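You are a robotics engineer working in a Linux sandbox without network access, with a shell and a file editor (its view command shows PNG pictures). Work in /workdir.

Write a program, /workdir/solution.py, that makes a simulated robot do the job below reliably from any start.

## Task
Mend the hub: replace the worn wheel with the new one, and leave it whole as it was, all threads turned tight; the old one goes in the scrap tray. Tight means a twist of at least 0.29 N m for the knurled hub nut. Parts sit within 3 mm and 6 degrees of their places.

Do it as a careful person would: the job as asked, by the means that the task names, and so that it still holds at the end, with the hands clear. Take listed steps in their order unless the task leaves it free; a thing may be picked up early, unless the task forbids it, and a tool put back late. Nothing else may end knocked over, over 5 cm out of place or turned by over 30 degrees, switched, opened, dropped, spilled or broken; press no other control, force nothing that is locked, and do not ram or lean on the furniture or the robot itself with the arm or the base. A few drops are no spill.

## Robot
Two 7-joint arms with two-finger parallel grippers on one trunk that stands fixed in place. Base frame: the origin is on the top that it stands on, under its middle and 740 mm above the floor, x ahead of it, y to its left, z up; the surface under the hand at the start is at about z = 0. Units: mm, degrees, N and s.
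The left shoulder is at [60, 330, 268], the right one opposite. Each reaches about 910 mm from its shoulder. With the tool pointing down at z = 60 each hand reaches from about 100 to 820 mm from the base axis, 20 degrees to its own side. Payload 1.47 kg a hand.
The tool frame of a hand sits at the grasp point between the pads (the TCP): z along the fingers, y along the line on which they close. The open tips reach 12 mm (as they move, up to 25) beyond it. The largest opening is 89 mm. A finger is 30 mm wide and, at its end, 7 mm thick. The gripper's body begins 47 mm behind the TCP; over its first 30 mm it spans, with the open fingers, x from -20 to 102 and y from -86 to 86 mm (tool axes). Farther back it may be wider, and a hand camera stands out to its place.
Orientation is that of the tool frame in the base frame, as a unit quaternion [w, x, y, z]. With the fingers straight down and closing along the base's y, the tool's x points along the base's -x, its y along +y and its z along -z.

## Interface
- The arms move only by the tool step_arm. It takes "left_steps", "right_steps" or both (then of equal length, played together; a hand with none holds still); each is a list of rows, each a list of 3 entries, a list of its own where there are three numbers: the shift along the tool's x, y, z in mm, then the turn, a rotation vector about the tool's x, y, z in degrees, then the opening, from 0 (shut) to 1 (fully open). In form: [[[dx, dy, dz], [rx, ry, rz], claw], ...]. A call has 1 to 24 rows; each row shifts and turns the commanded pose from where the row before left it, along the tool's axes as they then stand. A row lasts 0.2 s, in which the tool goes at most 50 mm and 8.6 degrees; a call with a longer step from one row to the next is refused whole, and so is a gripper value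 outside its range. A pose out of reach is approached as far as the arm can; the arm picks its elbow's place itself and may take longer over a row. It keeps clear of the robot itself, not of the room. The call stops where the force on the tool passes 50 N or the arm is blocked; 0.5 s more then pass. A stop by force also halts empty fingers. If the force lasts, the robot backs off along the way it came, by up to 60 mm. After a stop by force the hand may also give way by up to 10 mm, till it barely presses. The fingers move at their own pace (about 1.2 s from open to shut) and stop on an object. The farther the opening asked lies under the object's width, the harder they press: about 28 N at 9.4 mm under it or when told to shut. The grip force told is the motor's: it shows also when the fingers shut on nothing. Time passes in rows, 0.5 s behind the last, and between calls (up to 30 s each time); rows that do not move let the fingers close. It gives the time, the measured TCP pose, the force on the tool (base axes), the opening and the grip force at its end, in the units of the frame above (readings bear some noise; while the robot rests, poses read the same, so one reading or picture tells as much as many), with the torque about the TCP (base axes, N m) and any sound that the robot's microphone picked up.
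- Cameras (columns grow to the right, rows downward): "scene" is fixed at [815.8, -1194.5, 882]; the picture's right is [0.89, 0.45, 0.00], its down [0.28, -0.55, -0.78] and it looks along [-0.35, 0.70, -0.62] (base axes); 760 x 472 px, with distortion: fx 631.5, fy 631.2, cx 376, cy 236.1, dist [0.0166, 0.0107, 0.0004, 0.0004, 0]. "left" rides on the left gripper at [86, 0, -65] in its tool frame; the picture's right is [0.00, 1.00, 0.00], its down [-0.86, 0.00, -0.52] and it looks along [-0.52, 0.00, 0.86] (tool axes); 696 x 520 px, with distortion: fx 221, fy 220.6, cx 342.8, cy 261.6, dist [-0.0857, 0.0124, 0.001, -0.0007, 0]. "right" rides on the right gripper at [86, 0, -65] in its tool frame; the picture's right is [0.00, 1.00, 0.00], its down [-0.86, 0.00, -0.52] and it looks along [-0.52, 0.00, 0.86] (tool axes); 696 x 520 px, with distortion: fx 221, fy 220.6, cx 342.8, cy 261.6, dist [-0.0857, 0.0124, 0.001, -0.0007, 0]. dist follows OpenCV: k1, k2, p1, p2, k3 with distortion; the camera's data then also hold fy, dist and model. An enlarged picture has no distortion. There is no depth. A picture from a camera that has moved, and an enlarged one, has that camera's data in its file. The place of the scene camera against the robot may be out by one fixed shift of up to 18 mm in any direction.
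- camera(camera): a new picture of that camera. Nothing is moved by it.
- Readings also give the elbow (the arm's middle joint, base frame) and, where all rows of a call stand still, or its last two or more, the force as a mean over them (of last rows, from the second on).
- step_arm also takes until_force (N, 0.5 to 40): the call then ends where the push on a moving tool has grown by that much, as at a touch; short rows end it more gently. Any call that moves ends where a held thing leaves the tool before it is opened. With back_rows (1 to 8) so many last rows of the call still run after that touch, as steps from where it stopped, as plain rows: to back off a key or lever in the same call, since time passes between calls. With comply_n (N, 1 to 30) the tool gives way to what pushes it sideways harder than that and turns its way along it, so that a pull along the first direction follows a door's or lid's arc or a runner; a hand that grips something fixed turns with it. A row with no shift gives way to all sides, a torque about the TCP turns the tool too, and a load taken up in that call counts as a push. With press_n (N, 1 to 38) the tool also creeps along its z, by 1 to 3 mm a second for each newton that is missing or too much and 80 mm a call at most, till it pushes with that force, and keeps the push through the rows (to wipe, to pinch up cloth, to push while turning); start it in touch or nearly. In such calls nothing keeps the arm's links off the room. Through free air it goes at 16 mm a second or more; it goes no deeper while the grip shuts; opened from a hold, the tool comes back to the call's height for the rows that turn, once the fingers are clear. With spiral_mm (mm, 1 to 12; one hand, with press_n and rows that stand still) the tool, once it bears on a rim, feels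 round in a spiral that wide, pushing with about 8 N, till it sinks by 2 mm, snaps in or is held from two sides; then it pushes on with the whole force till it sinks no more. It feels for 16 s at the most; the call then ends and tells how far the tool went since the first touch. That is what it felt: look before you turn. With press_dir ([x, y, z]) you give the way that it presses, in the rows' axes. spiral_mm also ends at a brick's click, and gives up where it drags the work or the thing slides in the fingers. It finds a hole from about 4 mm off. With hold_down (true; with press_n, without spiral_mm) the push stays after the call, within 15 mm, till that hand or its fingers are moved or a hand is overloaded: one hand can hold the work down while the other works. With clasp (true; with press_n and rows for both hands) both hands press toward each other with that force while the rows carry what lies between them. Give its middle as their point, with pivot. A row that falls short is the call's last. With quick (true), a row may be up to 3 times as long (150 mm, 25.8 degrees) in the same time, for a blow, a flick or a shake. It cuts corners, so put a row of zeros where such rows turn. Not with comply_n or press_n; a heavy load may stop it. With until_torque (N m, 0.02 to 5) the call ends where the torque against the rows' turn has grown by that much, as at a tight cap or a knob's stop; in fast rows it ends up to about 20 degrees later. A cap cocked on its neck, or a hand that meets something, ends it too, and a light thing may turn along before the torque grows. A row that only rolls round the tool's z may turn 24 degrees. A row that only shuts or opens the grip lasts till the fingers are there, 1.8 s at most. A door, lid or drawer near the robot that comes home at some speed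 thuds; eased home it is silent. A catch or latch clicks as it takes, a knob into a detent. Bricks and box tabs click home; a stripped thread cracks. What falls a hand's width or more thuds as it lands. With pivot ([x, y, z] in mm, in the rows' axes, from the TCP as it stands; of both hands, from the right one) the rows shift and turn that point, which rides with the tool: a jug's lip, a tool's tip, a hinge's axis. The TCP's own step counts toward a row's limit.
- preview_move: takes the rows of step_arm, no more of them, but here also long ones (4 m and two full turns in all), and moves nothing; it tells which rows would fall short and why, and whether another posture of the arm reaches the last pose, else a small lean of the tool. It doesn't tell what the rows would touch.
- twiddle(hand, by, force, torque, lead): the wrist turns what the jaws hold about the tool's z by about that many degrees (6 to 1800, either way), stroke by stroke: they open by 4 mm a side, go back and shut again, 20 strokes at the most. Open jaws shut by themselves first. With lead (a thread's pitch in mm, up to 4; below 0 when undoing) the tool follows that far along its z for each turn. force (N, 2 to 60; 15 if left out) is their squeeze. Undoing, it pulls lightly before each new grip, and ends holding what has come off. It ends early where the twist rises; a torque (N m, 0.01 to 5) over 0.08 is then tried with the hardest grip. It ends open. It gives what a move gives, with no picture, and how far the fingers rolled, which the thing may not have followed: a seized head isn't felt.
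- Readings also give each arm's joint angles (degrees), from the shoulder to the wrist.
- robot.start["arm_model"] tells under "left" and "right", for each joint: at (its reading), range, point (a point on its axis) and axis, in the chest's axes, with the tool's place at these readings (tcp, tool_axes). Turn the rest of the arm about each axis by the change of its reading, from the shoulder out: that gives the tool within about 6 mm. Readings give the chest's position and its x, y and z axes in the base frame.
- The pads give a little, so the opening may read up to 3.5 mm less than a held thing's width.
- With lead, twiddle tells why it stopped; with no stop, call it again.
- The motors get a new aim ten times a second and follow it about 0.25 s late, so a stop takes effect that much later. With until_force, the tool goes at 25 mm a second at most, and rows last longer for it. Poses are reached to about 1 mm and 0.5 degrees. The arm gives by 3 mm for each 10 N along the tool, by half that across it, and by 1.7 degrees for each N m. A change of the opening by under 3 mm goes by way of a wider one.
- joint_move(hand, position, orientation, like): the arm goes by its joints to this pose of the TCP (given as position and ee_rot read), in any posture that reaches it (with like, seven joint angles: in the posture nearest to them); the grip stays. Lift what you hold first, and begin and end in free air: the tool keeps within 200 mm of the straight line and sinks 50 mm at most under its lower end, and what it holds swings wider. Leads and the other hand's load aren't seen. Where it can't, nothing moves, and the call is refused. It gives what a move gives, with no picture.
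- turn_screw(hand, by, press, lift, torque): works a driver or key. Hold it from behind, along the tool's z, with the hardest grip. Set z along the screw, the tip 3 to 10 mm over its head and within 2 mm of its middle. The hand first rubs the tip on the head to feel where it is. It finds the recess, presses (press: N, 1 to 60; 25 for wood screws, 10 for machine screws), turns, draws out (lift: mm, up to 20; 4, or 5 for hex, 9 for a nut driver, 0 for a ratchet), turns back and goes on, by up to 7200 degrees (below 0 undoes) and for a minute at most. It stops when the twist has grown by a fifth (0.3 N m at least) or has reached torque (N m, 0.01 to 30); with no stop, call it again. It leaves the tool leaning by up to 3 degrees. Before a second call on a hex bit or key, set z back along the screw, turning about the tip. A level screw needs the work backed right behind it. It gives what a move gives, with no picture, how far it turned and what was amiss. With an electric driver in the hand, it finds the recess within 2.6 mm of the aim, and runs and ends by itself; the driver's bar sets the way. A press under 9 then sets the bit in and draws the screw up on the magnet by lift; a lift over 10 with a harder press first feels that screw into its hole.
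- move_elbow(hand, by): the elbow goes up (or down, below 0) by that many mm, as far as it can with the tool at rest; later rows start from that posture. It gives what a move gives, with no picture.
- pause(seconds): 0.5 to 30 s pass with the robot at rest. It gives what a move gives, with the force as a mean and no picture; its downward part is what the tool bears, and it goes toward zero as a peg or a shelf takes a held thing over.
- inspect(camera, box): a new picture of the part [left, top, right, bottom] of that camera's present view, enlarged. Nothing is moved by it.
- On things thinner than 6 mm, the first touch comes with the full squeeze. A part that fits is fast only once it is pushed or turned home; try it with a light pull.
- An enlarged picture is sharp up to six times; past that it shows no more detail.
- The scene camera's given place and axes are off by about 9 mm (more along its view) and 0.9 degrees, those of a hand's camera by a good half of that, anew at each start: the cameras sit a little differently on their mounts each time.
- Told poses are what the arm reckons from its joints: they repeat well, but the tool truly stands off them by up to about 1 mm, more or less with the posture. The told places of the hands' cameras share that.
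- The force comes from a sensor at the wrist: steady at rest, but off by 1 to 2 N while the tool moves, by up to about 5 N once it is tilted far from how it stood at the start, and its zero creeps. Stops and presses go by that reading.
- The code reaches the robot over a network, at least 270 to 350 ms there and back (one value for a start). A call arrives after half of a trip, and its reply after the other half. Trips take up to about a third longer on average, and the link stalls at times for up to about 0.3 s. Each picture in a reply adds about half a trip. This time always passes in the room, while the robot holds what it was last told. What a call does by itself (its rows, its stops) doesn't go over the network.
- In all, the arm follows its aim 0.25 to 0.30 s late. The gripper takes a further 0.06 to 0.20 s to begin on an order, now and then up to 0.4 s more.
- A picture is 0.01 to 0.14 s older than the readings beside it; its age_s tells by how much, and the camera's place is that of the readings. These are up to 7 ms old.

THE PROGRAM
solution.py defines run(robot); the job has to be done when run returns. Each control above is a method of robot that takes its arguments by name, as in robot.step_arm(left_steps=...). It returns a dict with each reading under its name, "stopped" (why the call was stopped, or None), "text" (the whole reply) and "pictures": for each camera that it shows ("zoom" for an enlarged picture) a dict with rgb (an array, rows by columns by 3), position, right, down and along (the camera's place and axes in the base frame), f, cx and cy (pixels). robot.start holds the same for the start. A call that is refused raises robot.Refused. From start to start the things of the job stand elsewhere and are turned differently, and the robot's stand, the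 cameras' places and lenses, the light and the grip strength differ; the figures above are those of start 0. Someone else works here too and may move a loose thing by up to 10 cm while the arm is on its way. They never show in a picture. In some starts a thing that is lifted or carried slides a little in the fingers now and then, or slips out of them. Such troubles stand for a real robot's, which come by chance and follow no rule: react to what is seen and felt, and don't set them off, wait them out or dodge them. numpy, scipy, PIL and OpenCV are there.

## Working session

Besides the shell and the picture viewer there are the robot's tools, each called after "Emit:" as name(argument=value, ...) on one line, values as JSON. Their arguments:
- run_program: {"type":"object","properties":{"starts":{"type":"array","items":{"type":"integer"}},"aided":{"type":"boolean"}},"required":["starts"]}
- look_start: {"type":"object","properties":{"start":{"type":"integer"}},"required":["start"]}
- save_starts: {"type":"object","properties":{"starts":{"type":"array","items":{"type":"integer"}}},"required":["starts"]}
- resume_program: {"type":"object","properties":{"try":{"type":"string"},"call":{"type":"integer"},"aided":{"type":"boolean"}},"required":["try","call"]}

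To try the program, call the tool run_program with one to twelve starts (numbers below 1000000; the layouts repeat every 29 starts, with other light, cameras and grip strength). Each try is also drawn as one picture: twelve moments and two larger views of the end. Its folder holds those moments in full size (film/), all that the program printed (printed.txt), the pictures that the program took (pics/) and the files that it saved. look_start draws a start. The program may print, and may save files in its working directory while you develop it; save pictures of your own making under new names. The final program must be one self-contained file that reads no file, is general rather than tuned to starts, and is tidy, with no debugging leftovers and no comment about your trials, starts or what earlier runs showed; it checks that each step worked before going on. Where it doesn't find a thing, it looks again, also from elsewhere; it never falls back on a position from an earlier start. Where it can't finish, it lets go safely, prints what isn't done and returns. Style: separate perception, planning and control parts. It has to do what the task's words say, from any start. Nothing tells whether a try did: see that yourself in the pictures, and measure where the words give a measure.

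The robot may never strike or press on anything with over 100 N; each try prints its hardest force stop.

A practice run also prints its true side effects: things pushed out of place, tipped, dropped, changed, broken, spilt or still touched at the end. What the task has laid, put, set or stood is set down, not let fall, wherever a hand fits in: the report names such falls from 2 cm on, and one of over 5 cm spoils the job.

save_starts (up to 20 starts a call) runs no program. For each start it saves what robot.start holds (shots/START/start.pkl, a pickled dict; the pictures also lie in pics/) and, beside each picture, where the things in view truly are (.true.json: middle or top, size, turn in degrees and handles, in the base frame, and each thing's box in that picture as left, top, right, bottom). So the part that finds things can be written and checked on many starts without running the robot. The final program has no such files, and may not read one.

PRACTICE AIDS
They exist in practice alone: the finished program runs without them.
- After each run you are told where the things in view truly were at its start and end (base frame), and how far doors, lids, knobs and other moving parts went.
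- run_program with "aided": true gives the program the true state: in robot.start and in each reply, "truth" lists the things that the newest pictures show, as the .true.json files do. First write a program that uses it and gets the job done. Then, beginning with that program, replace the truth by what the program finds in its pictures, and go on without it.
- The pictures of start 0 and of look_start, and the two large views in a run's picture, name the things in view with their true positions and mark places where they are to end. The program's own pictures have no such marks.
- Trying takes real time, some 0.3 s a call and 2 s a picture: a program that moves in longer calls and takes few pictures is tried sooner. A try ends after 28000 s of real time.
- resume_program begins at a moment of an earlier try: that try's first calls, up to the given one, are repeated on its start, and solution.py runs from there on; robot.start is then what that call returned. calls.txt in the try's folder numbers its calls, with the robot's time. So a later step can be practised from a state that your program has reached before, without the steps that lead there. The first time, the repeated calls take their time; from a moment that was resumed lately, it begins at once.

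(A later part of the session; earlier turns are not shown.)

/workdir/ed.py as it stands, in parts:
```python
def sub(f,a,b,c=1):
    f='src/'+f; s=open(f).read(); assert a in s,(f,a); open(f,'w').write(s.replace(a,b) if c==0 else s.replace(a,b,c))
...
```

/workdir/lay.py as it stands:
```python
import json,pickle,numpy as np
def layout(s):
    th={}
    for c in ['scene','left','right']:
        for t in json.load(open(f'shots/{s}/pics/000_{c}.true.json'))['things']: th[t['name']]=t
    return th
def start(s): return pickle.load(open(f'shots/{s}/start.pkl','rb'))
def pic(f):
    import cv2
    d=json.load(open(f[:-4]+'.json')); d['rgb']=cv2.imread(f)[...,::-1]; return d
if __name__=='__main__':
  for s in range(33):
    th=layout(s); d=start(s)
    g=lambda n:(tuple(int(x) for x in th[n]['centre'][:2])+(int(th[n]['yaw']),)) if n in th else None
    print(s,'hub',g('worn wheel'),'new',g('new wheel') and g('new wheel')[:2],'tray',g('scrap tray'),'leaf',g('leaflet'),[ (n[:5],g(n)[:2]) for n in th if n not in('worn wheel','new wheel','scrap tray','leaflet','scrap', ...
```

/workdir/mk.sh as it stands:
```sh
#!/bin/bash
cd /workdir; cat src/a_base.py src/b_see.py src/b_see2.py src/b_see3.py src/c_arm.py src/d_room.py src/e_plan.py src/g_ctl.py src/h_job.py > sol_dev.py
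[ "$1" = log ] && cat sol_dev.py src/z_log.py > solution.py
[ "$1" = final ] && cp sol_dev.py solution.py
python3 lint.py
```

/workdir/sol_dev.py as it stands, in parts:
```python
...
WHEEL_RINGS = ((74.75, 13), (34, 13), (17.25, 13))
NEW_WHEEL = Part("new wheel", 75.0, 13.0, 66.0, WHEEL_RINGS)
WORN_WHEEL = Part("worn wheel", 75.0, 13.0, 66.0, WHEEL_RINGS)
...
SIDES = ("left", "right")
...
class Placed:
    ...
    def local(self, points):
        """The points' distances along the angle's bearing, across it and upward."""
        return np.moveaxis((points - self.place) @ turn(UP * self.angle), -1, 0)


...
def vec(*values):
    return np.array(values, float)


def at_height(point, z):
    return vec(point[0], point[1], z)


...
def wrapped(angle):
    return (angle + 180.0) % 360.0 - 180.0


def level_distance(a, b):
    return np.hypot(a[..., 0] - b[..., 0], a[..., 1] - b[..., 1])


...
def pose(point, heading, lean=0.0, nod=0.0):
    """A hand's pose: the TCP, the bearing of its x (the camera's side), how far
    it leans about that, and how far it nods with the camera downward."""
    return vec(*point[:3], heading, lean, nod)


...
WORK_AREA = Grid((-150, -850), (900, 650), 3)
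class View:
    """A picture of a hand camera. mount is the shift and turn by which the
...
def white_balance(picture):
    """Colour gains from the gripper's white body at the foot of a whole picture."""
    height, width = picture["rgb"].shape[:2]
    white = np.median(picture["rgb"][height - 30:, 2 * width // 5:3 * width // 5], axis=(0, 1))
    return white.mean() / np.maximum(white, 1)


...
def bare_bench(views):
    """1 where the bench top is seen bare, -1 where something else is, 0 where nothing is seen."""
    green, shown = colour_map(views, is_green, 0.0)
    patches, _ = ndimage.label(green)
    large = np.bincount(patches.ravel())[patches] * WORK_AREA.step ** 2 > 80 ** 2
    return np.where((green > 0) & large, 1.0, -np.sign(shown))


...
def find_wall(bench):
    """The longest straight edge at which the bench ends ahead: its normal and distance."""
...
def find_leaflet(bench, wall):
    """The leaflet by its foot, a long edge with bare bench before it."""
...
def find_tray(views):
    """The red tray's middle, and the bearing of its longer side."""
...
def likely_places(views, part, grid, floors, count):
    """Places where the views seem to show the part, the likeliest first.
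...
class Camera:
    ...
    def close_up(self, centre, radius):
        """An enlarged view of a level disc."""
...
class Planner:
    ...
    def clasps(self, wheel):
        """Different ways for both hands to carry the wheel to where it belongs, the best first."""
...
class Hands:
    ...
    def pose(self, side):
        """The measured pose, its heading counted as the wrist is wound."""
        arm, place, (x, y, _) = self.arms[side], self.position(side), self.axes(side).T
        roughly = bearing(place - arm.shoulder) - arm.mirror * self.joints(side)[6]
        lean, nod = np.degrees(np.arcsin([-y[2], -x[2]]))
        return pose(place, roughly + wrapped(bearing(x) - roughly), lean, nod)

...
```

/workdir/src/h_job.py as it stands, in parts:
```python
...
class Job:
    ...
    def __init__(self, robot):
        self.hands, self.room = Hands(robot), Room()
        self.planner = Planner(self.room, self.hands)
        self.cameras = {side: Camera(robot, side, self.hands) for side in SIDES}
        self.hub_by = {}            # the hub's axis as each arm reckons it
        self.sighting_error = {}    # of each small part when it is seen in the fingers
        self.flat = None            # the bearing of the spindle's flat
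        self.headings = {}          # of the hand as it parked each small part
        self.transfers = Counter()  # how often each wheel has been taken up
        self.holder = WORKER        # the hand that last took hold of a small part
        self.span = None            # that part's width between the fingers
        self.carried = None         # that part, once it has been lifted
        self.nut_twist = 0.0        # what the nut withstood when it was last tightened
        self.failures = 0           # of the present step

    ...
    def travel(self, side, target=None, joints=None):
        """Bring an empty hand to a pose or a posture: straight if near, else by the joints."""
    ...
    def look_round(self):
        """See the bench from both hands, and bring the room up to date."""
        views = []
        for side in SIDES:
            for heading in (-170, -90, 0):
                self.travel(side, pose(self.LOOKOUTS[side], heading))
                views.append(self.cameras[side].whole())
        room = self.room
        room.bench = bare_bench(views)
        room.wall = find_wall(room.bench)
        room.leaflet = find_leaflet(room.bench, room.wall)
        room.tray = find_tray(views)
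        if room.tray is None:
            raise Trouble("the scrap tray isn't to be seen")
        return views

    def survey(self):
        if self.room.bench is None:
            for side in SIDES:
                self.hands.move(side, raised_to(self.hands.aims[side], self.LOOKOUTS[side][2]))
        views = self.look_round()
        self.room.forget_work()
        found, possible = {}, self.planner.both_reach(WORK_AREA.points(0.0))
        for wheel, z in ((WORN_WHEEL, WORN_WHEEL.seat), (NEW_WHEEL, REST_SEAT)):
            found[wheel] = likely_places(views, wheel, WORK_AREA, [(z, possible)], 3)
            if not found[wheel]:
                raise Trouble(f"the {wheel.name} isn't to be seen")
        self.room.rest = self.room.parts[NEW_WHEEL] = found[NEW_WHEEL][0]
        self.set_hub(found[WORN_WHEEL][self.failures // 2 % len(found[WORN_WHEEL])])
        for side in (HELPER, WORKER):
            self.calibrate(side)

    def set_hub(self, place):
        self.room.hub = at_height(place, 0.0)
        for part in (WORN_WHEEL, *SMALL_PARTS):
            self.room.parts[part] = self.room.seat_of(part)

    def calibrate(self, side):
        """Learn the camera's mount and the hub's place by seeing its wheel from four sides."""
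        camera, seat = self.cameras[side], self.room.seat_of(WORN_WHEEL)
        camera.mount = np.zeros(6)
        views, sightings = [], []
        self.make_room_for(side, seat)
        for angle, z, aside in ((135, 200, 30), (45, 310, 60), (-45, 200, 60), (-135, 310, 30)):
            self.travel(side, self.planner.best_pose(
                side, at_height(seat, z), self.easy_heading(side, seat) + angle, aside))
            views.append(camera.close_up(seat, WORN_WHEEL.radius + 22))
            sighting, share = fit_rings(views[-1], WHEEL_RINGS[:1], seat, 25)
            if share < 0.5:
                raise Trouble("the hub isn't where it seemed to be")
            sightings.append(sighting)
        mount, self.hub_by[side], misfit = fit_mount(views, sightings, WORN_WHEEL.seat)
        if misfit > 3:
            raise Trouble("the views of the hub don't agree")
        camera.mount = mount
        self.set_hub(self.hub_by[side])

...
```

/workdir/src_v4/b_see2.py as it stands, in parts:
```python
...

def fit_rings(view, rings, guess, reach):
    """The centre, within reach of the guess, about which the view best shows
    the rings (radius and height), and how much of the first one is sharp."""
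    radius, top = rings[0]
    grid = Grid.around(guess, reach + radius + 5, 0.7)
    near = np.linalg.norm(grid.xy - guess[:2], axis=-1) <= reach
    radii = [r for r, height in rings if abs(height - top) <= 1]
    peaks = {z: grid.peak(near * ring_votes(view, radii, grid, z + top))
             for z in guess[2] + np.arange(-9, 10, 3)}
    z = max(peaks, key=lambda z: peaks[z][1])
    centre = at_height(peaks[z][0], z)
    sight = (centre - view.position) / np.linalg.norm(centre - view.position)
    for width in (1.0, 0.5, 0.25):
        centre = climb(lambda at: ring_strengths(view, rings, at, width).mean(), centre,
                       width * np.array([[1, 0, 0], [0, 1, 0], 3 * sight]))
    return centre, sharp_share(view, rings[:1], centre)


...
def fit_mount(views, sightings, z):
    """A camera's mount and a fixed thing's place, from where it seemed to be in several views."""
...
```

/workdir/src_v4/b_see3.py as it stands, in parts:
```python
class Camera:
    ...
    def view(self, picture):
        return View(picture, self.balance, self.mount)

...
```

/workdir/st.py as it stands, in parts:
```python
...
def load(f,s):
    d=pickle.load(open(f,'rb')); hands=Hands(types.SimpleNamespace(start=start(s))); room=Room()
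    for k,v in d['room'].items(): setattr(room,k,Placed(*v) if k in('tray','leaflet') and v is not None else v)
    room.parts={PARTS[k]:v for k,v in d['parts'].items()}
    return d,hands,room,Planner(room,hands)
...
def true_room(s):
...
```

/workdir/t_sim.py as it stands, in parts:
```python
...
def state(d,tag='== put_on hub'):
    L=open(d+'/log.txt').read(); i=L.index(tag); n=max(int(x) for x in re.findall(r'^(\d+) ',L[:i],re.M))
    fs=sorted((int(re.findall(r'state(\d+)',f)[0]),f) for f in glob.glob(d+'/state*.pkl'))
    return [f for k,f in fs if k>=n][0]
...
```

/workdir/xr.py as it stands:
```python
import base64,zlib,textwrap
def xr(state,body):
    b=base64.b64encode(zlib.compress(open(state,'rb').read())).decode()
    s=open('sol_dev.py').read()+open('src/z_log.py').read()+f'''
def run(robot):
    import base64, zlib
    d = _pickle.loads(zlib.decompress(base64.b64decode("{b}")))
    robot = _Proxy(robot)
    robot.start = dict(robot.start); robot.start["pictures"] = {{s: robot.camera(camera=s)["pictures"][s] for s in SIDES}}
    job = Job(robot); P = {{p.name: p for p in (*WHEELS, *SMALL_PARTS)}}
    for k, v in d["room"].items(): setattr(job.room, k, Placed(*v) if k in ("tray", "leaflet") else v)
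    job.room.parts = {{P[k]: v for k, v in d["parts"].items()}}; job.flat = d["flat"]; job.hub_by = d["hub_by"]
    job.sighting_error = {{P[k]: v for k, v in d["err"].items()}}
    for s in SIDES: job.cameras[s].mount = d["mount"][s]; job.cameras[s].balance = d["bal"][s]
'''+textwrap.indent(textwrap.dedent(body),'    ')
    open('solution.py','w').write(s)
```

```bash
cd /workdir && cat src/a_base.py src/b_see.py; sed -n 126,180p src/b_see2.py; cat src/b_see3.py; ls runs/059_start97/pics | head -30
```

```text
"""Change the wheel on the hub.

One hand undoes the nut and parks it, the keyed collar and the flange on the
bench. A wheel is wider than a gripper opens, so both hands clasp it by the
rim: the worn one goes to the scrap tray, the new one on to the hub. The small
parts go back in their order, and the nut is turned tight against the wrist's
sensor.

Sections: geometry, perception, planning, control, the job.
Units: mm, degrees, N and N m; everything is in the base frame unless noted.
"""
from collections import Counter
from contextlib import suppress
from dataclasses import dataclass
from functools import partial
from itertools import product

import cv2
import numpy as np
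from scipy import ndimage
from scipy.optimize import least_squares, minimize
from scipy.spatial.transform import Rotation


# =============================================================================
# Geometry
# =============================================================================

@dataclass(frozen=True)
class Part:
    """A ring-shaped part. seat is the height of its underside on the hub; rings
    are the circles that show on it, each a radius and a height."""
    name: str
    radius: float
    height: float
    seat: float
    rings: tuple


WHEEL_RINGS = ((74.75, 13), (34, 13), (17.25, 13))
NEW_WHEEL = Part("new wheel", 75.0, 13.0, 66.0, WHEEL_RINGS)
WORN_WHEEL = Part("worn wheel", 75.0, 13.0, 66.0, WHEEL_RINGS)
FLANGE = Part("outer flange", 29.0, 14.0, 79.0, ((28, 14), (29, 13), (11.2, 14)))
COLLAR = Part("keyed collar", 22.0, 10.0, 93.0, ((21.35, 10), (22.15, 9.2), (11.3, 10)))
NUT = Part("hub nut", 24.0, 19.0, 103.0, ((23.4, 19), (10.5, 19)))
NUT_UNDERSIDE = ((23.4, 14), (16.4, 19), (10.5, 19))    # its rings when its boss is uppermost
WHEELS, SMALL_PARTS = (NEW_WHEEL, WORN_WHEEL), (NUT, COLLAR, FLANGE)

SPINDLE_TOP = 113.0
REST_SEAT = 56.0            # underside of the new wheel on its rest
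HUB_SHAPE = ((78, 14), (32, 66), (11, SPINDLE_TOP))     # radius and top of each step
REST_SHAPE = ((52, REST_SEAT), (16, 65))
TRAY_SIZE = (220.0, 210.0)
TRAY_RIM, TRAY_FLOOR = 26.0, 4.0
LEAFLET_SIZE = (420.0, 193.0, 265.0)
LEAFLET_LEAN = 135.0        # how far its top stands behind its foot
PITCH, THREAD_LENGTH = 1.5, 6.6
FULL_OPENING, FINGER_WIDTH = 88.8, 30.0
CAMERA_ASIDE = 86.0         # of a hand's TCP
FULL_NOD = 23.0             # with which its camera just clears the bench
WHEEL_CARRIED_AT = SPINDLE_TOP + 13
OVER_ALL = 172.0            # a TCP this high passes over the hub
SIDES = ("left", "right")
WORKER, HELPER = SIDES      # the left hand has the most room at the hub
OTHER = {WORKER: HELPER, HELPER: WORKER}
UP = np.array([0.0, 0.0, 1.0])


@dataclass(frozen=True)
class Placed:
    """Where a thing stands and how it is turned."""
    place: np.ndarray
    angle: float

    def local(self, points):
        """The points' distances along the angle's bearing, across it and upward."""
        return np.moveaxis((points - self.place) @ turn(UP * self.angle), -1, 0)


class Trouble(Exception):
    """A step that did not work."""


class OutOfReach(Trouble):
    """A move in which an arm fell short."""


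def vec(*values):
    return np.array(values, float)


def at_height(point, z):
    return vec(point[0], point[1], z)


def direction(angle):
    """Level unit vector(s) at this bearing."""
    angle = np.radians(angle)
    return np.stack([np.cos(angle), np.sin(angle), np.zeros_like(angle)], -1)


def bearing(vector):
    return float(np.degrees(np.arctan2(vector[1], vector[0])))


def wrapped(angle):
    return (angle + 180.0) % 360.0 - 180.0


def level_distance(a, b):
    return np.hypot(a[..., 0] - b[..., 0], a[..., 1] - b[..., 1])


def tries_round(spacing, rings):
    """Level shifts to try in turn: none, then ever wider rings of them."""
    yield np.zeros(3)
    for ring in range(1, rings + 1):
        yield from ring * spacing * direction(np.arange(0, 360, 60 / ring))


def turn(rotation_vectors):
    return Rotation.from_rotvec(rotation_vectors, degrees=True).as_matrix()


def pose(point, heading, lean=0.0, nod=0.0):
    """A hand's pose: the TCP, the bearing of its x (the camera's side), how far
    it leans about that, and how far it nods with the camera downward."""
    return vec(*point[:3], heading, lean, nod)


def shifted(hand_pose, shift):
    return hand_pose + vec(*shift, 0, 0, 0)


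def raised_to(hand_pose, z):
    return pose(at_height(hand_pose, z), *hand_pose[3:])


def divided(poses, stride, turning):
    """The poses after the first, with as many between them as the steps' sizes ask for."""
    path = []
    for a, b in zip(poses, poses[1:]):
        count = max(np.linalg.norm((b - a)[..., :3], axis=-1).max() / stride,
                    np.linalg.norm((b - a)[..., 3:], axis=-1).max() / turning)
        path += list(np.linspace(a, b, int(count) + 2)[1:])
    return path


def tool_axes(poses):
    """The tool's x, y and z as columns, for one pose or many."""
    heading, lean, nod = poses[..., 3:4], poses[..., 4:5], poses[..., 5:6]
    return turn(heading * UP) @ turn(lean * [1, 0, 0] + nod * [0, 1, 0]) @ np.diag([1, -1, -1])


def tip_reach(opening):
    """How far the fingertips stand beyond the TCP; they swing on 55 mm links."""
    return float(np.sqrt(55.0 ** 2 - (opening / 2 - 8.9) ** 2) - 30.0)


def grip_height(part, nod=0.0):
    """The TCP's height over a small part's underside, with the tips just clear of it."""
    return vec(tip_reach(2 * part.radius), FINGER_WIDTH / 2, 0) @ direction(abs(nod)) + 2.0


def clasp_poses(station, gap=0.0):
    """Both hands' poses, each this far off touching a wheel's rim. A station is the middle
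    of the wheel's underside, the bearing from it of the left hand, and that hand's lean.

    An upright hand is open and cradles the rim with the edges of its two fingers.
    For more reach the left one leans away instead, and pushes with its shut tips."""
    place, (angle, lean) = station[:3], station[3:5]
    outward = direction(angle)
    left, right = (pose(place + way * (74.3 + gap) * outward + 12.5 * UP, angle + 90 - 90 * way)
                   for way in (1, -1))
    if lean:
        left = pose(place + (74.0 + gap) * outward + 6.0 * UP, angle + 90, lean)
        left = shifted(left, -tool_axes(left) @ vec(0, -7, tip_reach(0)))
    return np.array([left, right])


# =============================================================================
# Perception
# =============================================================================

class Grid:
    """A level raster of places; its first index runs along x, its second along y."""

    def __init__(self, low, high, step):
        self.low, self.step = np.array(low[:2], float), step
        ticks = [np.arange(low[i], high[i], step) for i in (0, 1)]
        self.xy = np.stack(np.meshgrid(*ticks, indexing="ij"), -1).astype(float)

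    @classmethod
    def around(cls, centre, half, step):
        return cls(centre[:2] - half, centre[:2] + half, step)

    def points(self, z):
        return np.dstack([self.xy, np.full(self.xy.shape[:2], z)])

    def offsets(self, half):
        """Places about a middle cell, for templates."""
        count = int(np.ceil(half / self.step))
        return np.mgrid[-count:count + 1, -count:count + 1] * float(self.step)

    def peak(self, scores):
        cell = np.unravel_index(np.argmax(scores), scores.shape)
        return self.xy[cell], float(scores[cell])


WORK_AREA = Grid((-150, -850), (900, 650), 3)


class View:
    """A picture of a hand camera. mount is the shift and turn by which the
    camera truly sits off its told place, in the camera's own axes."""

    def __init__(self, picture, balance, mount=np.zeros(6)):
        self.lens = picture
        self.image = cv2.GaussianBlur((picture["rgb"] * balance).astype(np.float32), (0, 0), 0.8)
        told = np.array([picture["right"], picture["down"], picture["along"]], float)
        self.position = np.array(picture["position"], float) + mount[:3] @ told
        self.axes = turn(mount[3:]).T @ told

    def rays(self, points):
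        local = (points - self.position) @ self.axes.T
        depth = np.maximum(local[..., 2], 1.0)
        return np.clip(local[..., 0] / depth, -3, 3), np.clip(local[..., 1] / depth, -3, 3)

    def project(self, points):
        x, y = self.rays(points)
        k1, k2, p1, p2, k3 = self.lens.get("dist", np.zeros(5))
        r2 = x * x + y * y
        gain = 1 + r2 * (k1 + r2 * (k2 + r2 * k3))
        across = x * gain + 2 * p1 * x * y + p2 * (r2 + 2 * x * x)
        down = y * gain + 2 * p2 * x * y + p1 * (r2 + 2 * y * y)
        return (self.lens["cx"] + self.lens["f"] * across,
                self.lens["cy"] + self.lens.get("fy", self.lens["f"]) * down)

    def shows(self, points):
        """Whether the points are in the picture and not behind the open gripper."""
        u, v = self.project(points)
        x, y = self.rays(points)
        gripper = (y > 0.64) | (y > 0.1) & (abs(x) > 0.3) & (abs(x) < 0.5 + 1.5 * y)
        height, width = self.image.shape[:2]
        return (u > 2) & (u < width - 3) & (v > 2) & (v < height - 3) & ~gripper

    def colours(self, points):
        """The colours seen at a two-dimensional array of points."""
        u, v = self.project(points)
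        return cv2.remap(self.image, u.astype(np.float32), v.astype(np.float32),
                         cv2.INTER_LINEAR, borderMode=cv2.BORDER_REPLICATE)

    def tones(self, points):
        """As colours, on a scale where a change of hue counts for more than a shadow."""
        logs = np.log(self.colours(points) + 15)
        return 2 * logs - logs.mean(-1, keepdims=True)


def white_balance(picture):
    """Colour gains from the gripper's white body at the foot of a whole picture."""
    height, width = picture["rgb"].shape[:2]
    white = np.median(picture["rgb"][height - 30:, 2 * width // 5:3 * width // 5], axis=(0, 1))
    return white.mean() / np.maximum(white, 1)


def shares(colours):
    """Red, green and blue against the brightness."""
    return np.moveaxis(colours / (colours.mean(-1, keepdims=True) + 10), -1, 0)


def is_green(colours, least=0.075):
    red, green, blue = shares(colours)
    tinted = (green - red > least) & (green > blue)
    brightness = colours.mean(-1)
    return tinted & (brightness > 0.4 * np.median(brightness[tinted])) if tinted.any() else tinted


def is_red(colours):
    red, green, blue = shares(colours)
    return (red - green > 0.2) & (green - blue < 0.25)


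def is_yellow(colours):
    red, green, blue = shares(colours)
    return (red > green) & (green - blue > 0.25)


def is_blue(colours):
    red, _, blue = shares(colours)
    return blue - red > 0.3


def correlate(values, template):
    return cv2.filter2D(values.astype(np.float32), -1, template.astype(np.float32),
                        borderType=cv2.BORDER_CONSTANT)


def colour_map(views, test, z):
    """For each place of the work area at this height: in how many views it
    passes the colour test, and in how many it shows."""
    points = WORK_AREA.points(z)
    shown = [view.shows(points) for view in views]
    passed = [ndimage.binary_opening(test(view.colours(points)) & seen, np.ones((3, 3)))
              for view, seen in zip(views, shown)]
    return np.sum(passed, 0), np.sum(shown, 0)


def bare_bench(views):
    """1 where the bench top is seen bare, -1 where something else is, 0 where nothing is seen."""
    green, shown = colour_map(views, is_green, 0.0)
    patches, _ = ndimage.label(green)
    large = np.bincount(patches.ravel())[patches] * WORK_AREA.step ** 2 > 80 ** 2
    return np.where((green > 0) & large, 1.0, -np.sign(shown))


def best_match(evidence, inside, outside, half, angles):
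    """Where and how turned the evidence is highest inside a shape and lowest round it."""
    x, y = WORK_AREA.offsets(half)
    best = (None, 0.0, -np.inf)
    for angle in angles:
        cos, sin, _ = direction(angle)
        along, across = x * cos + y * sin, y * cos - x * sin
        plus, minus = inside(along, across), outside(along, across)
        place, score = WORK_AREA.peak(correlate(evidence, plus / plus.sum() - minus / minus.sum()))
        if score > best[2]:
            best = (at_height(place, 0.0), float(angle), score)
    return best


def find_wall(bench):
    """The longest straight edge at which the bench ends ahead: its normal and distance."""
    bare = WORK_AREA.xy[(bench > 0) & ~ndimage.binary_erosion(bench > 0)]
    edge = WORK_AREA.xy[(bench > 0) & ndimage.binary_dilation(bench < 0)]
    if len(edge) == 0:
        return None
    normals = direction(np.arange(-70, 70, 0.5))
    ends = np.sort(bare @ normals[:, :2].T, axis=0)[-5]
    lengths = (np.abs(edge @ normals[:, :2].T - ends) < 12).sum(0) * WORK_AREA.step
    best = np.argmax(lengths)
    return (normals[best], ends[best] - 6) if lengths[best] > 150 else None


def find_leaflet(bench, wall):
    """The leaflet by its foot, a long edge with bare bench before it."""
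    if wall is not None:
        bench = bench * (WORK_AREA.points(0.0) @ wall[0] < wall[1] - 40)
    half = LEAFLET_SIZE[0] / 2
    foot, facing, score = best_match(
        bench, lambda back, side: (abs(side) < half) & (back < 0) & (back > -12),
        lambda back, side: (abs(side) < half) & (back > 0) & (back < 12),
        half + 10, np.arange(-80, 81, 1.5))
    return Placed(foot, facing) if score > 1.2 else None


def find_tray(views):
    """The red tray's middle, and the bearing of its longer side."""
    red, shown = colour_map(views, is_red, TRAY_RIM)

    def beyond(along, across):
        return np.maximum(abs(along) - TRAY_SIZE[0] / 2, abs(across) - TRAY_SIZE[1] / 2)

    middle, angle, score = best_match(
        red / np.maximum(shown, 1), lambda *at: abs(beyond(*at) + 12) < 12,
        lambda *at: abs(beyond(*at) - 12) < 12, 190, np.arange(-90, 90, 3))
    return Placed(middle, angle) if score > 0.5 else None


def ring_votes(view, rings, grid, z):
    """For each place of the grid, how well edges run round it at these radii."""
    points = grid.points(z)
    tones = view.tones(points)
    gx, gy = (ndimage.gaussian_filter(tones, (0.8, 0.8, 0), order=order)
              for order in ((1, 0, 0), (0, 1, 0)))
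    weight = view.shows(points) / (np.sum(gx * gx + gy * gy, -1) + 0.05 ** 2)
    x, y = grid.offsets(max(rings) + 3 * grid.step)
    band = np.mean([np.exp(-0.5 * ((np.hypot(x, y) - radius) / grid.step) ** 2) / radius
                    for radius in rings], 0)
    band /= band.sum()
    angle = 2 * np.arctan2(y, x)
    return (correlate(weight * np.sum(gx * gx - gy * gy, -1), band * np.cos(angle))
            + correlate(weight * np.sum(2 * gx * gy, -1), band * np.sin(angle)))

def likely_places(views, part, grid, floors, count):
    """Places where the views seem to show the part, the likeliest first.
    Each floor is a height, and the places of the grid at which it can lie that high."""
    places = []
    radii = [radius for radius, _ in part.rings[:2]]
    for z, possible in floors:
        top = z + part.height
        shown = np.sum([view.shows(grid.points(top)) for view in views], 0)
        votes = possible * sum(ring_votes(view, radii, grid, top) for view in views) / (shown + 1)
        for _ in range(2 * count):
            place, score = grid.peak(votes)
            votes[level_distance(grid.xy, place) < part.radius] = -1
            place = at_height(place, z)
            fitting = [has_colour_of(view, part, place) for view in views if view.shows(place)]
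            if score > 0.1 and 2 * sum(fitting) >= len(fitting):
                places.append((score, place))
    return [place for _, place in sorted(places, key=lambda found: -found[0])[:count]]


def find_mark(view, place):
    """The bearing of the dark line that shows where the collar's flat is."""
    angles = np.arange(0, 360, 0.5)
    points = place + COLLAR.height * UP + np.arange(14, 19.5)[:, None, None] * direction(angles)
    redness = view.colours(points)[..., 0].mean(0)
    dark = 1 - redness / ndimage.median_filter(redness, 81, mode="wrap")
    darkest = np.argmax(ndimage.uniform_filter1d(dark, 15, mode="wrap"))
    if dark[darkest] < 0.25:
        raise Trouble("the collar's mark isn't to be seen")
    off = wrapped(angles - angles[darkest])
    weights = (abs(off) < 10) * np.clip(dark / dark[darkest] - 0.3, 0, 0.4)
    return float(angles[darkest] + np.average(off, weights=weights))


def lone_things(views, grid, z):
    """The cells, at this height, of each small thing that has bare bench all round it."""
    points = grid.points(z)
    solid = sum(view.shows(points) * (1 - 3 * is_green(view.colours(points))) for view in views) > 0
    patches, count = ndimage.label(ndimage.binary_opening(solid, iterations=round(2 / grid.step)))
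    areas = np.bincount(patches.ravel()) * grid.step ** 2
    return [grid.xy[patches == i] for i in range(1, count + 1) if 250 < areas[i] < 4500]


def find_standing(view, part, guess):
    """A part that stands on its rim, by its outline from straight above: its place,
    and the way that its top faces, which for the nut is away from its boss."""
    for cells in lone_things([view], Grid.around(guess, 60, 0.5), part.radius):
        middle = cells.mean(0)
        axes = np.linalg.svd(cells - middle, full_matrices=False)[2]
        along, across = axes @ (cells - middle).T
        if 1.4 < np.ptp(along) / part.radius < 2.25 and -3 < np.ptp(across) - part.height < 9:
            boss = across[abs(along) < 0.55 * part.radius].mean()
            return at_height(middle, 0.0), at_height(axes[1], 0.0) * (-1 if boss > 0 else 1)
    raise Trouble(f"the {part.name} doesn't stand there")



class Camera:
    """A hand's camera, with what has been learnt about its colours and its mount."""

    def __init__(self, robot, side, hands):
        self.robot, self.side, self.hands = robot, side, hands
        self.first = robot.start["pictures"][side]
        self.first_pose = hands.position(side), hands.axes(side)
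        self.balance = white_balance(self.first)
        self.mount = np.zeros(6)

    def view(self, picture):
        return View(picture, self.balance, self.mount)

    def whole(self):
        return self.view(self.robot.camera(camera=self.side)["pictures"][self.side])

    def close_up(self, centre, radius):
        """An enlarged view of a level disc."""
        position, axes = self.first_pose
        change = self.hands.axes(self.side) @ axes.T
        now = {name: change @ self.first[name] for name in ("right", "down", "along")}
        off_tcp = change @ (self.first["position"] - position)
        now["position"] = self.hands.position(self.side) + off_tcp
        outline = centre + radius * direction(np.arange(0, 360, 15))
        u, v = self.view(self.first | now).project(outline)
        height, width = self.first["rgb"].shape[:2]
        box = np.clip([u.min(), v.min(), u.max(), v.max()], [0, 0, 20, 20],
                      [width - 20, height - 20, width, height])
        reply = self.robot.inspect(camera=self.side, box=box.astype(int).tolist())
        return self.view(reply["pictures"]["zoom"])

000_left.json
000_left.png
000_right.json
000_right.png
000_scene.json
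000_scene.png
004_left.json
004_left.png
007_left.json
007_left.png
009_left.json
009_left.png
012_right.json
012_right.png
014_right.json
014_right.png
017_right.json
017_right.png
021_zoom.json
021_zoom.png
024_zoom.json
024_zoom.png
026_zoom.json
026_zoom.png
029_zoom.json
029_zoom.png
031_left.json
031_left.png
034_left.json
034_left.png
```

```bash
cd /workdir && cat > e1.py <<'EOF'
from ed import *
sub('b_see2.py','''def fit_rings(view, rings, guess, reach):
    """The centre, within reach of the guess, about which the view best shows
    the rings (radius and height), and how much of the first one is sharp."""''','''def fit_rings(view, rings, guess, reach, depth=9):
    """The centre, within reach and depth of the guess, about which the view best
    shows the rings (radius and height), and how much of the first one is sharp."""''')
sub('b_see2.py','np.arange(-9, 10, 3)','np.arange(-depth, depth + 1, 3)')
sub('h_job.py','WHEEL_RINGS[:1], seat, 25)','WHEEL_RINGS[:1], seat, 32, depth=24)')
sub('h_job.py','camera.close_up(seat, WORN_WHEEL.radius + 22)','camera.close_up(seat, WORN_WHEEL.radius + 25)')
EOF
python3 e1.py; ./mk.sh; cat > t_cal.py <<'EOF'
from st import *
import glob,sys,time,json
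from multiprocessing import Pool
def one(d):
    s=int(d.split('start')[1]); hub=at_height(layout(s%29)['worn wheel']['centre'],66)
    Z=sorted(glob.glob(d+'/pics/*_zoom.png')); out=[]
    for k in range(4 if s==97 else 2):
        side='left' if k==(3 if s==97 else 1) else 'right'
        bal=white_balance(pic(f'{d}/pics/000_{side}.png')); views=[View(pic(f),bal) for f in Z[4*k:4*k+4]]
        t=time.time(); F=[fit_rings(v,WHEEL_RINGS[:1],hub+vec(4,7,0),32,24) for v in views]
        m,h,e=fit_mount(views,[f[0] for f in F],66)
        out.append((round(m[2]),round(e,1),round(min(f[1] for f in F),2),round(float(level_distance(h,hub)),1),round(time.time()-t,1)))
    return s,out
for s,o in Pool(2).map(one,sorted(glob.glob('runs/04[89]_*')+glob.glob('runs/059_*'))):
    if s==97 or any(x[1]>0.8 or x[2]<0.9 or x[3]>1.8 for x in o): print(s,o)
EOF
python3 t_cal.py
```

```text
73 [(4, 0.5, 1.0, 1.9, 2.8), (-10, 0.4, 1.0, 1.0, 3.5)]
74 [(-4, 1.5, 1.0, 1.9, 2.9), (-1, 0.3, 1.0, 0.9, 2.8)]
77 [(1, 0.6, 1.0, 0.1, 2.8), (-8, 0.4, 1.0, 2.0, 2.9)]
78 [(2, 0.5, 1.0, 2.2, 3.0), (-2, 0.6, 1.0, 0.6, 3.5)]
81 [(-1, 0.6, 1.0, 3.0, 3.1), (4, 0.6, 1.0, 1.5, 2.7)]
87 [(-5, 0.6, 1.0, 1.9, 2.6), (2, 0.5, 1.0, 1.1, 2.5)]
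108 [(-2, 0.6, 1.0, 1.9, 2.8), (2, 0.4, 1.0, 0.8, 2.6)]
91 [(0, 0.3, 1.0, 1.9, 2.8), (-2, 0.4, 1.0, 0.6, 2.7)]
93 [(0, 0.4, 1.0, 2.4, 2.6), (-6, 0.6, 1.0, 1.4, 2.7)]
97 [(17, 0.3, 1.0, 0.8, 2.8), (17, 0.7, 1.0, 0.7, 2.6), (17, 0.7, 1.0, 0.9, 2.7), (-8, 0.5, 1.0, 1.6, 2.7)]
```

```bash
cd /workdir && cat > t_room2.py <<'EOF'
from st import *
import glob,sys,time,json,re
from multiprocessing import Pool
def one(d):
    s=int(d.split('start')[1])
    try: _,tr,_=true_room(s%29)
    except Exception: return s,None
    f=sorted(glob.glob(d+'/state*.pkl'))[0]; M=pickle.load(open(f,'rb'))['mount']; out=[]
    for cal in (0,1):
        views=[View(pic(p),white_balance(pic(f'{d}/pics/000_{side}.png')),M[side]*cal) for side in SIDES for p in sorted(glob.glob(f'{d}/pics/*_{side}.png'))[1:4]]
        t=time.time(); b=bare_bench(views); w=find_wall(b); l=find_leaflet(b,w); T=find_tray(views)
        r=likely_places(views,NEW_WHEEL,WORK_AREA,[(56,level_distance(WORK_AREA.xy,tr.rest)<50)],1)[0]
        e=tr.leaflet.local(l.place) if l else (99,99)
        out+=[e[0],e[1],wrapped(l.angle-tr.leaflet.angle) if l else 99,(w[1]-w[0]@tr.hub-455) if w else 99,level_distance(T.place,tr.tray.place),level_distance(r,tr.rest),time.time()-t]
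    return s,np.array(out+[M['left'][2],M['right'][2]])
R=[(s,o) for s,o in Pool(2).map(one,sorted(glob.glob('runs/04[89]_*')+glob.glob('runs/059_*'))) if o is not None]
A=np.array([o for s,o in R]); print('mean',A.mean(0)); print('std ',A.std(0)); print('min ',A.min(0)); print('max ',A.max(0))
EOF
python3 t_room2.py
```

```text
mean [ 6.9  0.6 -0.1  0.7  3.9  3.5  2.1  2.6 -0.2  0.  -2.1  2.5  1.6  2.  -1.2 -0.3]
std  [4.  5.  0.6 5.7 1.7 2.  0.2 1.9 5.3 0.6 7.3 1.4 1.  0.1 6.1 5.1]
min  [  0.7  -9.6  -1.5  -9.5   0.    0.    1.8  -0.6 -14.6  -1.5  -8.2   1.    0.    1.7 -12.2 -11.6]
max  [17.8 11.3  1.  15.8  7.   7.8  2.5  9.1 15.5  1.  38.8  8.5  3.6  2.5 12.  13.1]
```

```bash
cd /workdir && cat > e1.py <<'EOF'
from ed import *
sub('h_job.py','''        """See the bench from both hands, and bring the room up to date."""
        views = []
        for side in SIDES:
            for heading in (-170, -90, 0):
                self.travel(side, pose(self.LOOKOUTS[side], heading))
                views.append(self.cameras[side].whole())
        room = self.room
''','''        """See the bench from both hands, and bring the room up to date."""
        self.overview.clear()
        for side, heading in product(SIDES, (-170, -90, 0)):
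            self.travel(side, pose(self.LOOKOUTS[side], heading))
            self.overview.append((side, self.cameras[side].picture()))
        return self.map_room()

    def map_room(self):
        """Find what stands round the work, in the last look round; the views of that."""
        views = [self.cameras[side].view(picture) for side, picture in self.overview]
        room = self.room
''')
sub('h_job.py','''            self.calibrate(side)

''','''            self.calibrate(side)
        self.map_room()

''')
sub('h_job.py','''        self.hub_by = {}            # the hub's axis as each arm reckons it
''','''        self.overview = []          # the pictures of the last look round, each with its side
        self.hub_by = {}            # the hub's axis as each arm reckons it
''')
sub('b_see3.py','''    def whole(self):
        return self.view(self.robot.camera(camera=self.side)["pictures"][self.side])
''','''    def picture(self):
        return self.robot.camera(camera=self.side)["pictures"][self.side]

    def whole(self):
        return self.view(self.picture())
''')
EOF
python3 e1.py; ./mk.sh; grep -n hub_by src/*.py | cut -c1-150; cat t_plan3.py
```

```text
src/h_job.py:19:        self.hub_by = {}            # the hub's axis as each arm reckons it
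src/h_job.py:120:        mount, self.hub_by[side], misfit = fit_mount(views, sightings, WORN_WHEEL.seat)
src/h_job.py:124:        self.set_hub(self.hub_by[side])
src/z_log.py:38:            _pickle.dump({k: v for k, v in j.__dict__.items() if k in ("hub_by", "flat")} | {"err": {p.name: v for p, v in j.sighting_
from st import *
from multiprocessing import Pool
def one(s):
    o=f"{s}"
    hands,room,pl=true_room(s)
    for p in SMALL_PARTS: del room.parts[p]
    for w in (WORN_WHEEL,NEW_WHEEL):
        c=pl.clasps(w); o+=" "+("-" if not c else "%.0f/L%d/%d>%d"%(c[0].merit,c[0].stations[-1,4],*c[0].stations[[0,-1],3]))
        room.parts.pop(WORN_WHEEL,None)
    return o
for r in Pool(2).map(one,range(29)): print(r)
```

```bash
cd /workdir && cat > e1.py <<'EOF'
from ed import *
sub('h_job.py','''        self.hub_by = {}            # the hub's axis as each arm reckons it
''','')
sub('h_job.py','mount, self.hub_by[side], misfit =','mount, hub, misfit =')
sub('h_job.py','self.set_hub(self.hub_by[side])','self.set_hub(hub)')
EOF
python3 e1.py; sed -i 's/; job.hub_by = d\["hub_by"\]//' xr.py; ./mk.sh; cat > t_room3.py <<'EOF'
from t_sim import *
def one(d):
    s=int(d.split('start')[1]); out=[]
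    for tag,w in (('== scrap_wheel',WORN_WHEEL),('== fit_wheel',NEW_WHEEL)):
        D,hands,room,pl=load(state(d,tag),s%29); M=D['mount']
        c=pl.clasps(w); out.append(c[0].merit if c else -99)
        if w is WORN_WHEEL:
            views=[View(pic(p),white_balance(pic(f'{d}/pics/000_{side}.png')),M[side]) for side in SIDES for p in sorted(glob.glob(f'{d}/pics/*_{side}.png'))[1:4]]
            b=bare_bench(views); wl=find_wall(b); l=find_leaflet(b,wl)
        room.wall,room.leaflet=wl,l
        c=pl.clasps(w); out.append(c[0].merit if c else -99)
    return s,np.array(out)
if __name__=='__main__':
  for s,o in Pool(2).map(one,sorted(glob.glob('runs/04[89]_*')+glob.glob('runs/059_*')),1):
    if o.min()<5: print(s,s%29,o)
EOF
export OMP_NUM_THREADS=1 OPENBLAS_NUM_THREADS=1; time python3 t_room3.py
```

```text
78 20 [ 3.2  3.2 15.2 15.2]
real	1m13.307s
user	2m16.916s
sys	0m2.686s
```

```bash
cd /workdir && rm -rf src_v5 && cp -r src src_v5 && ./mk.sh log
```

```text
(no output)
```

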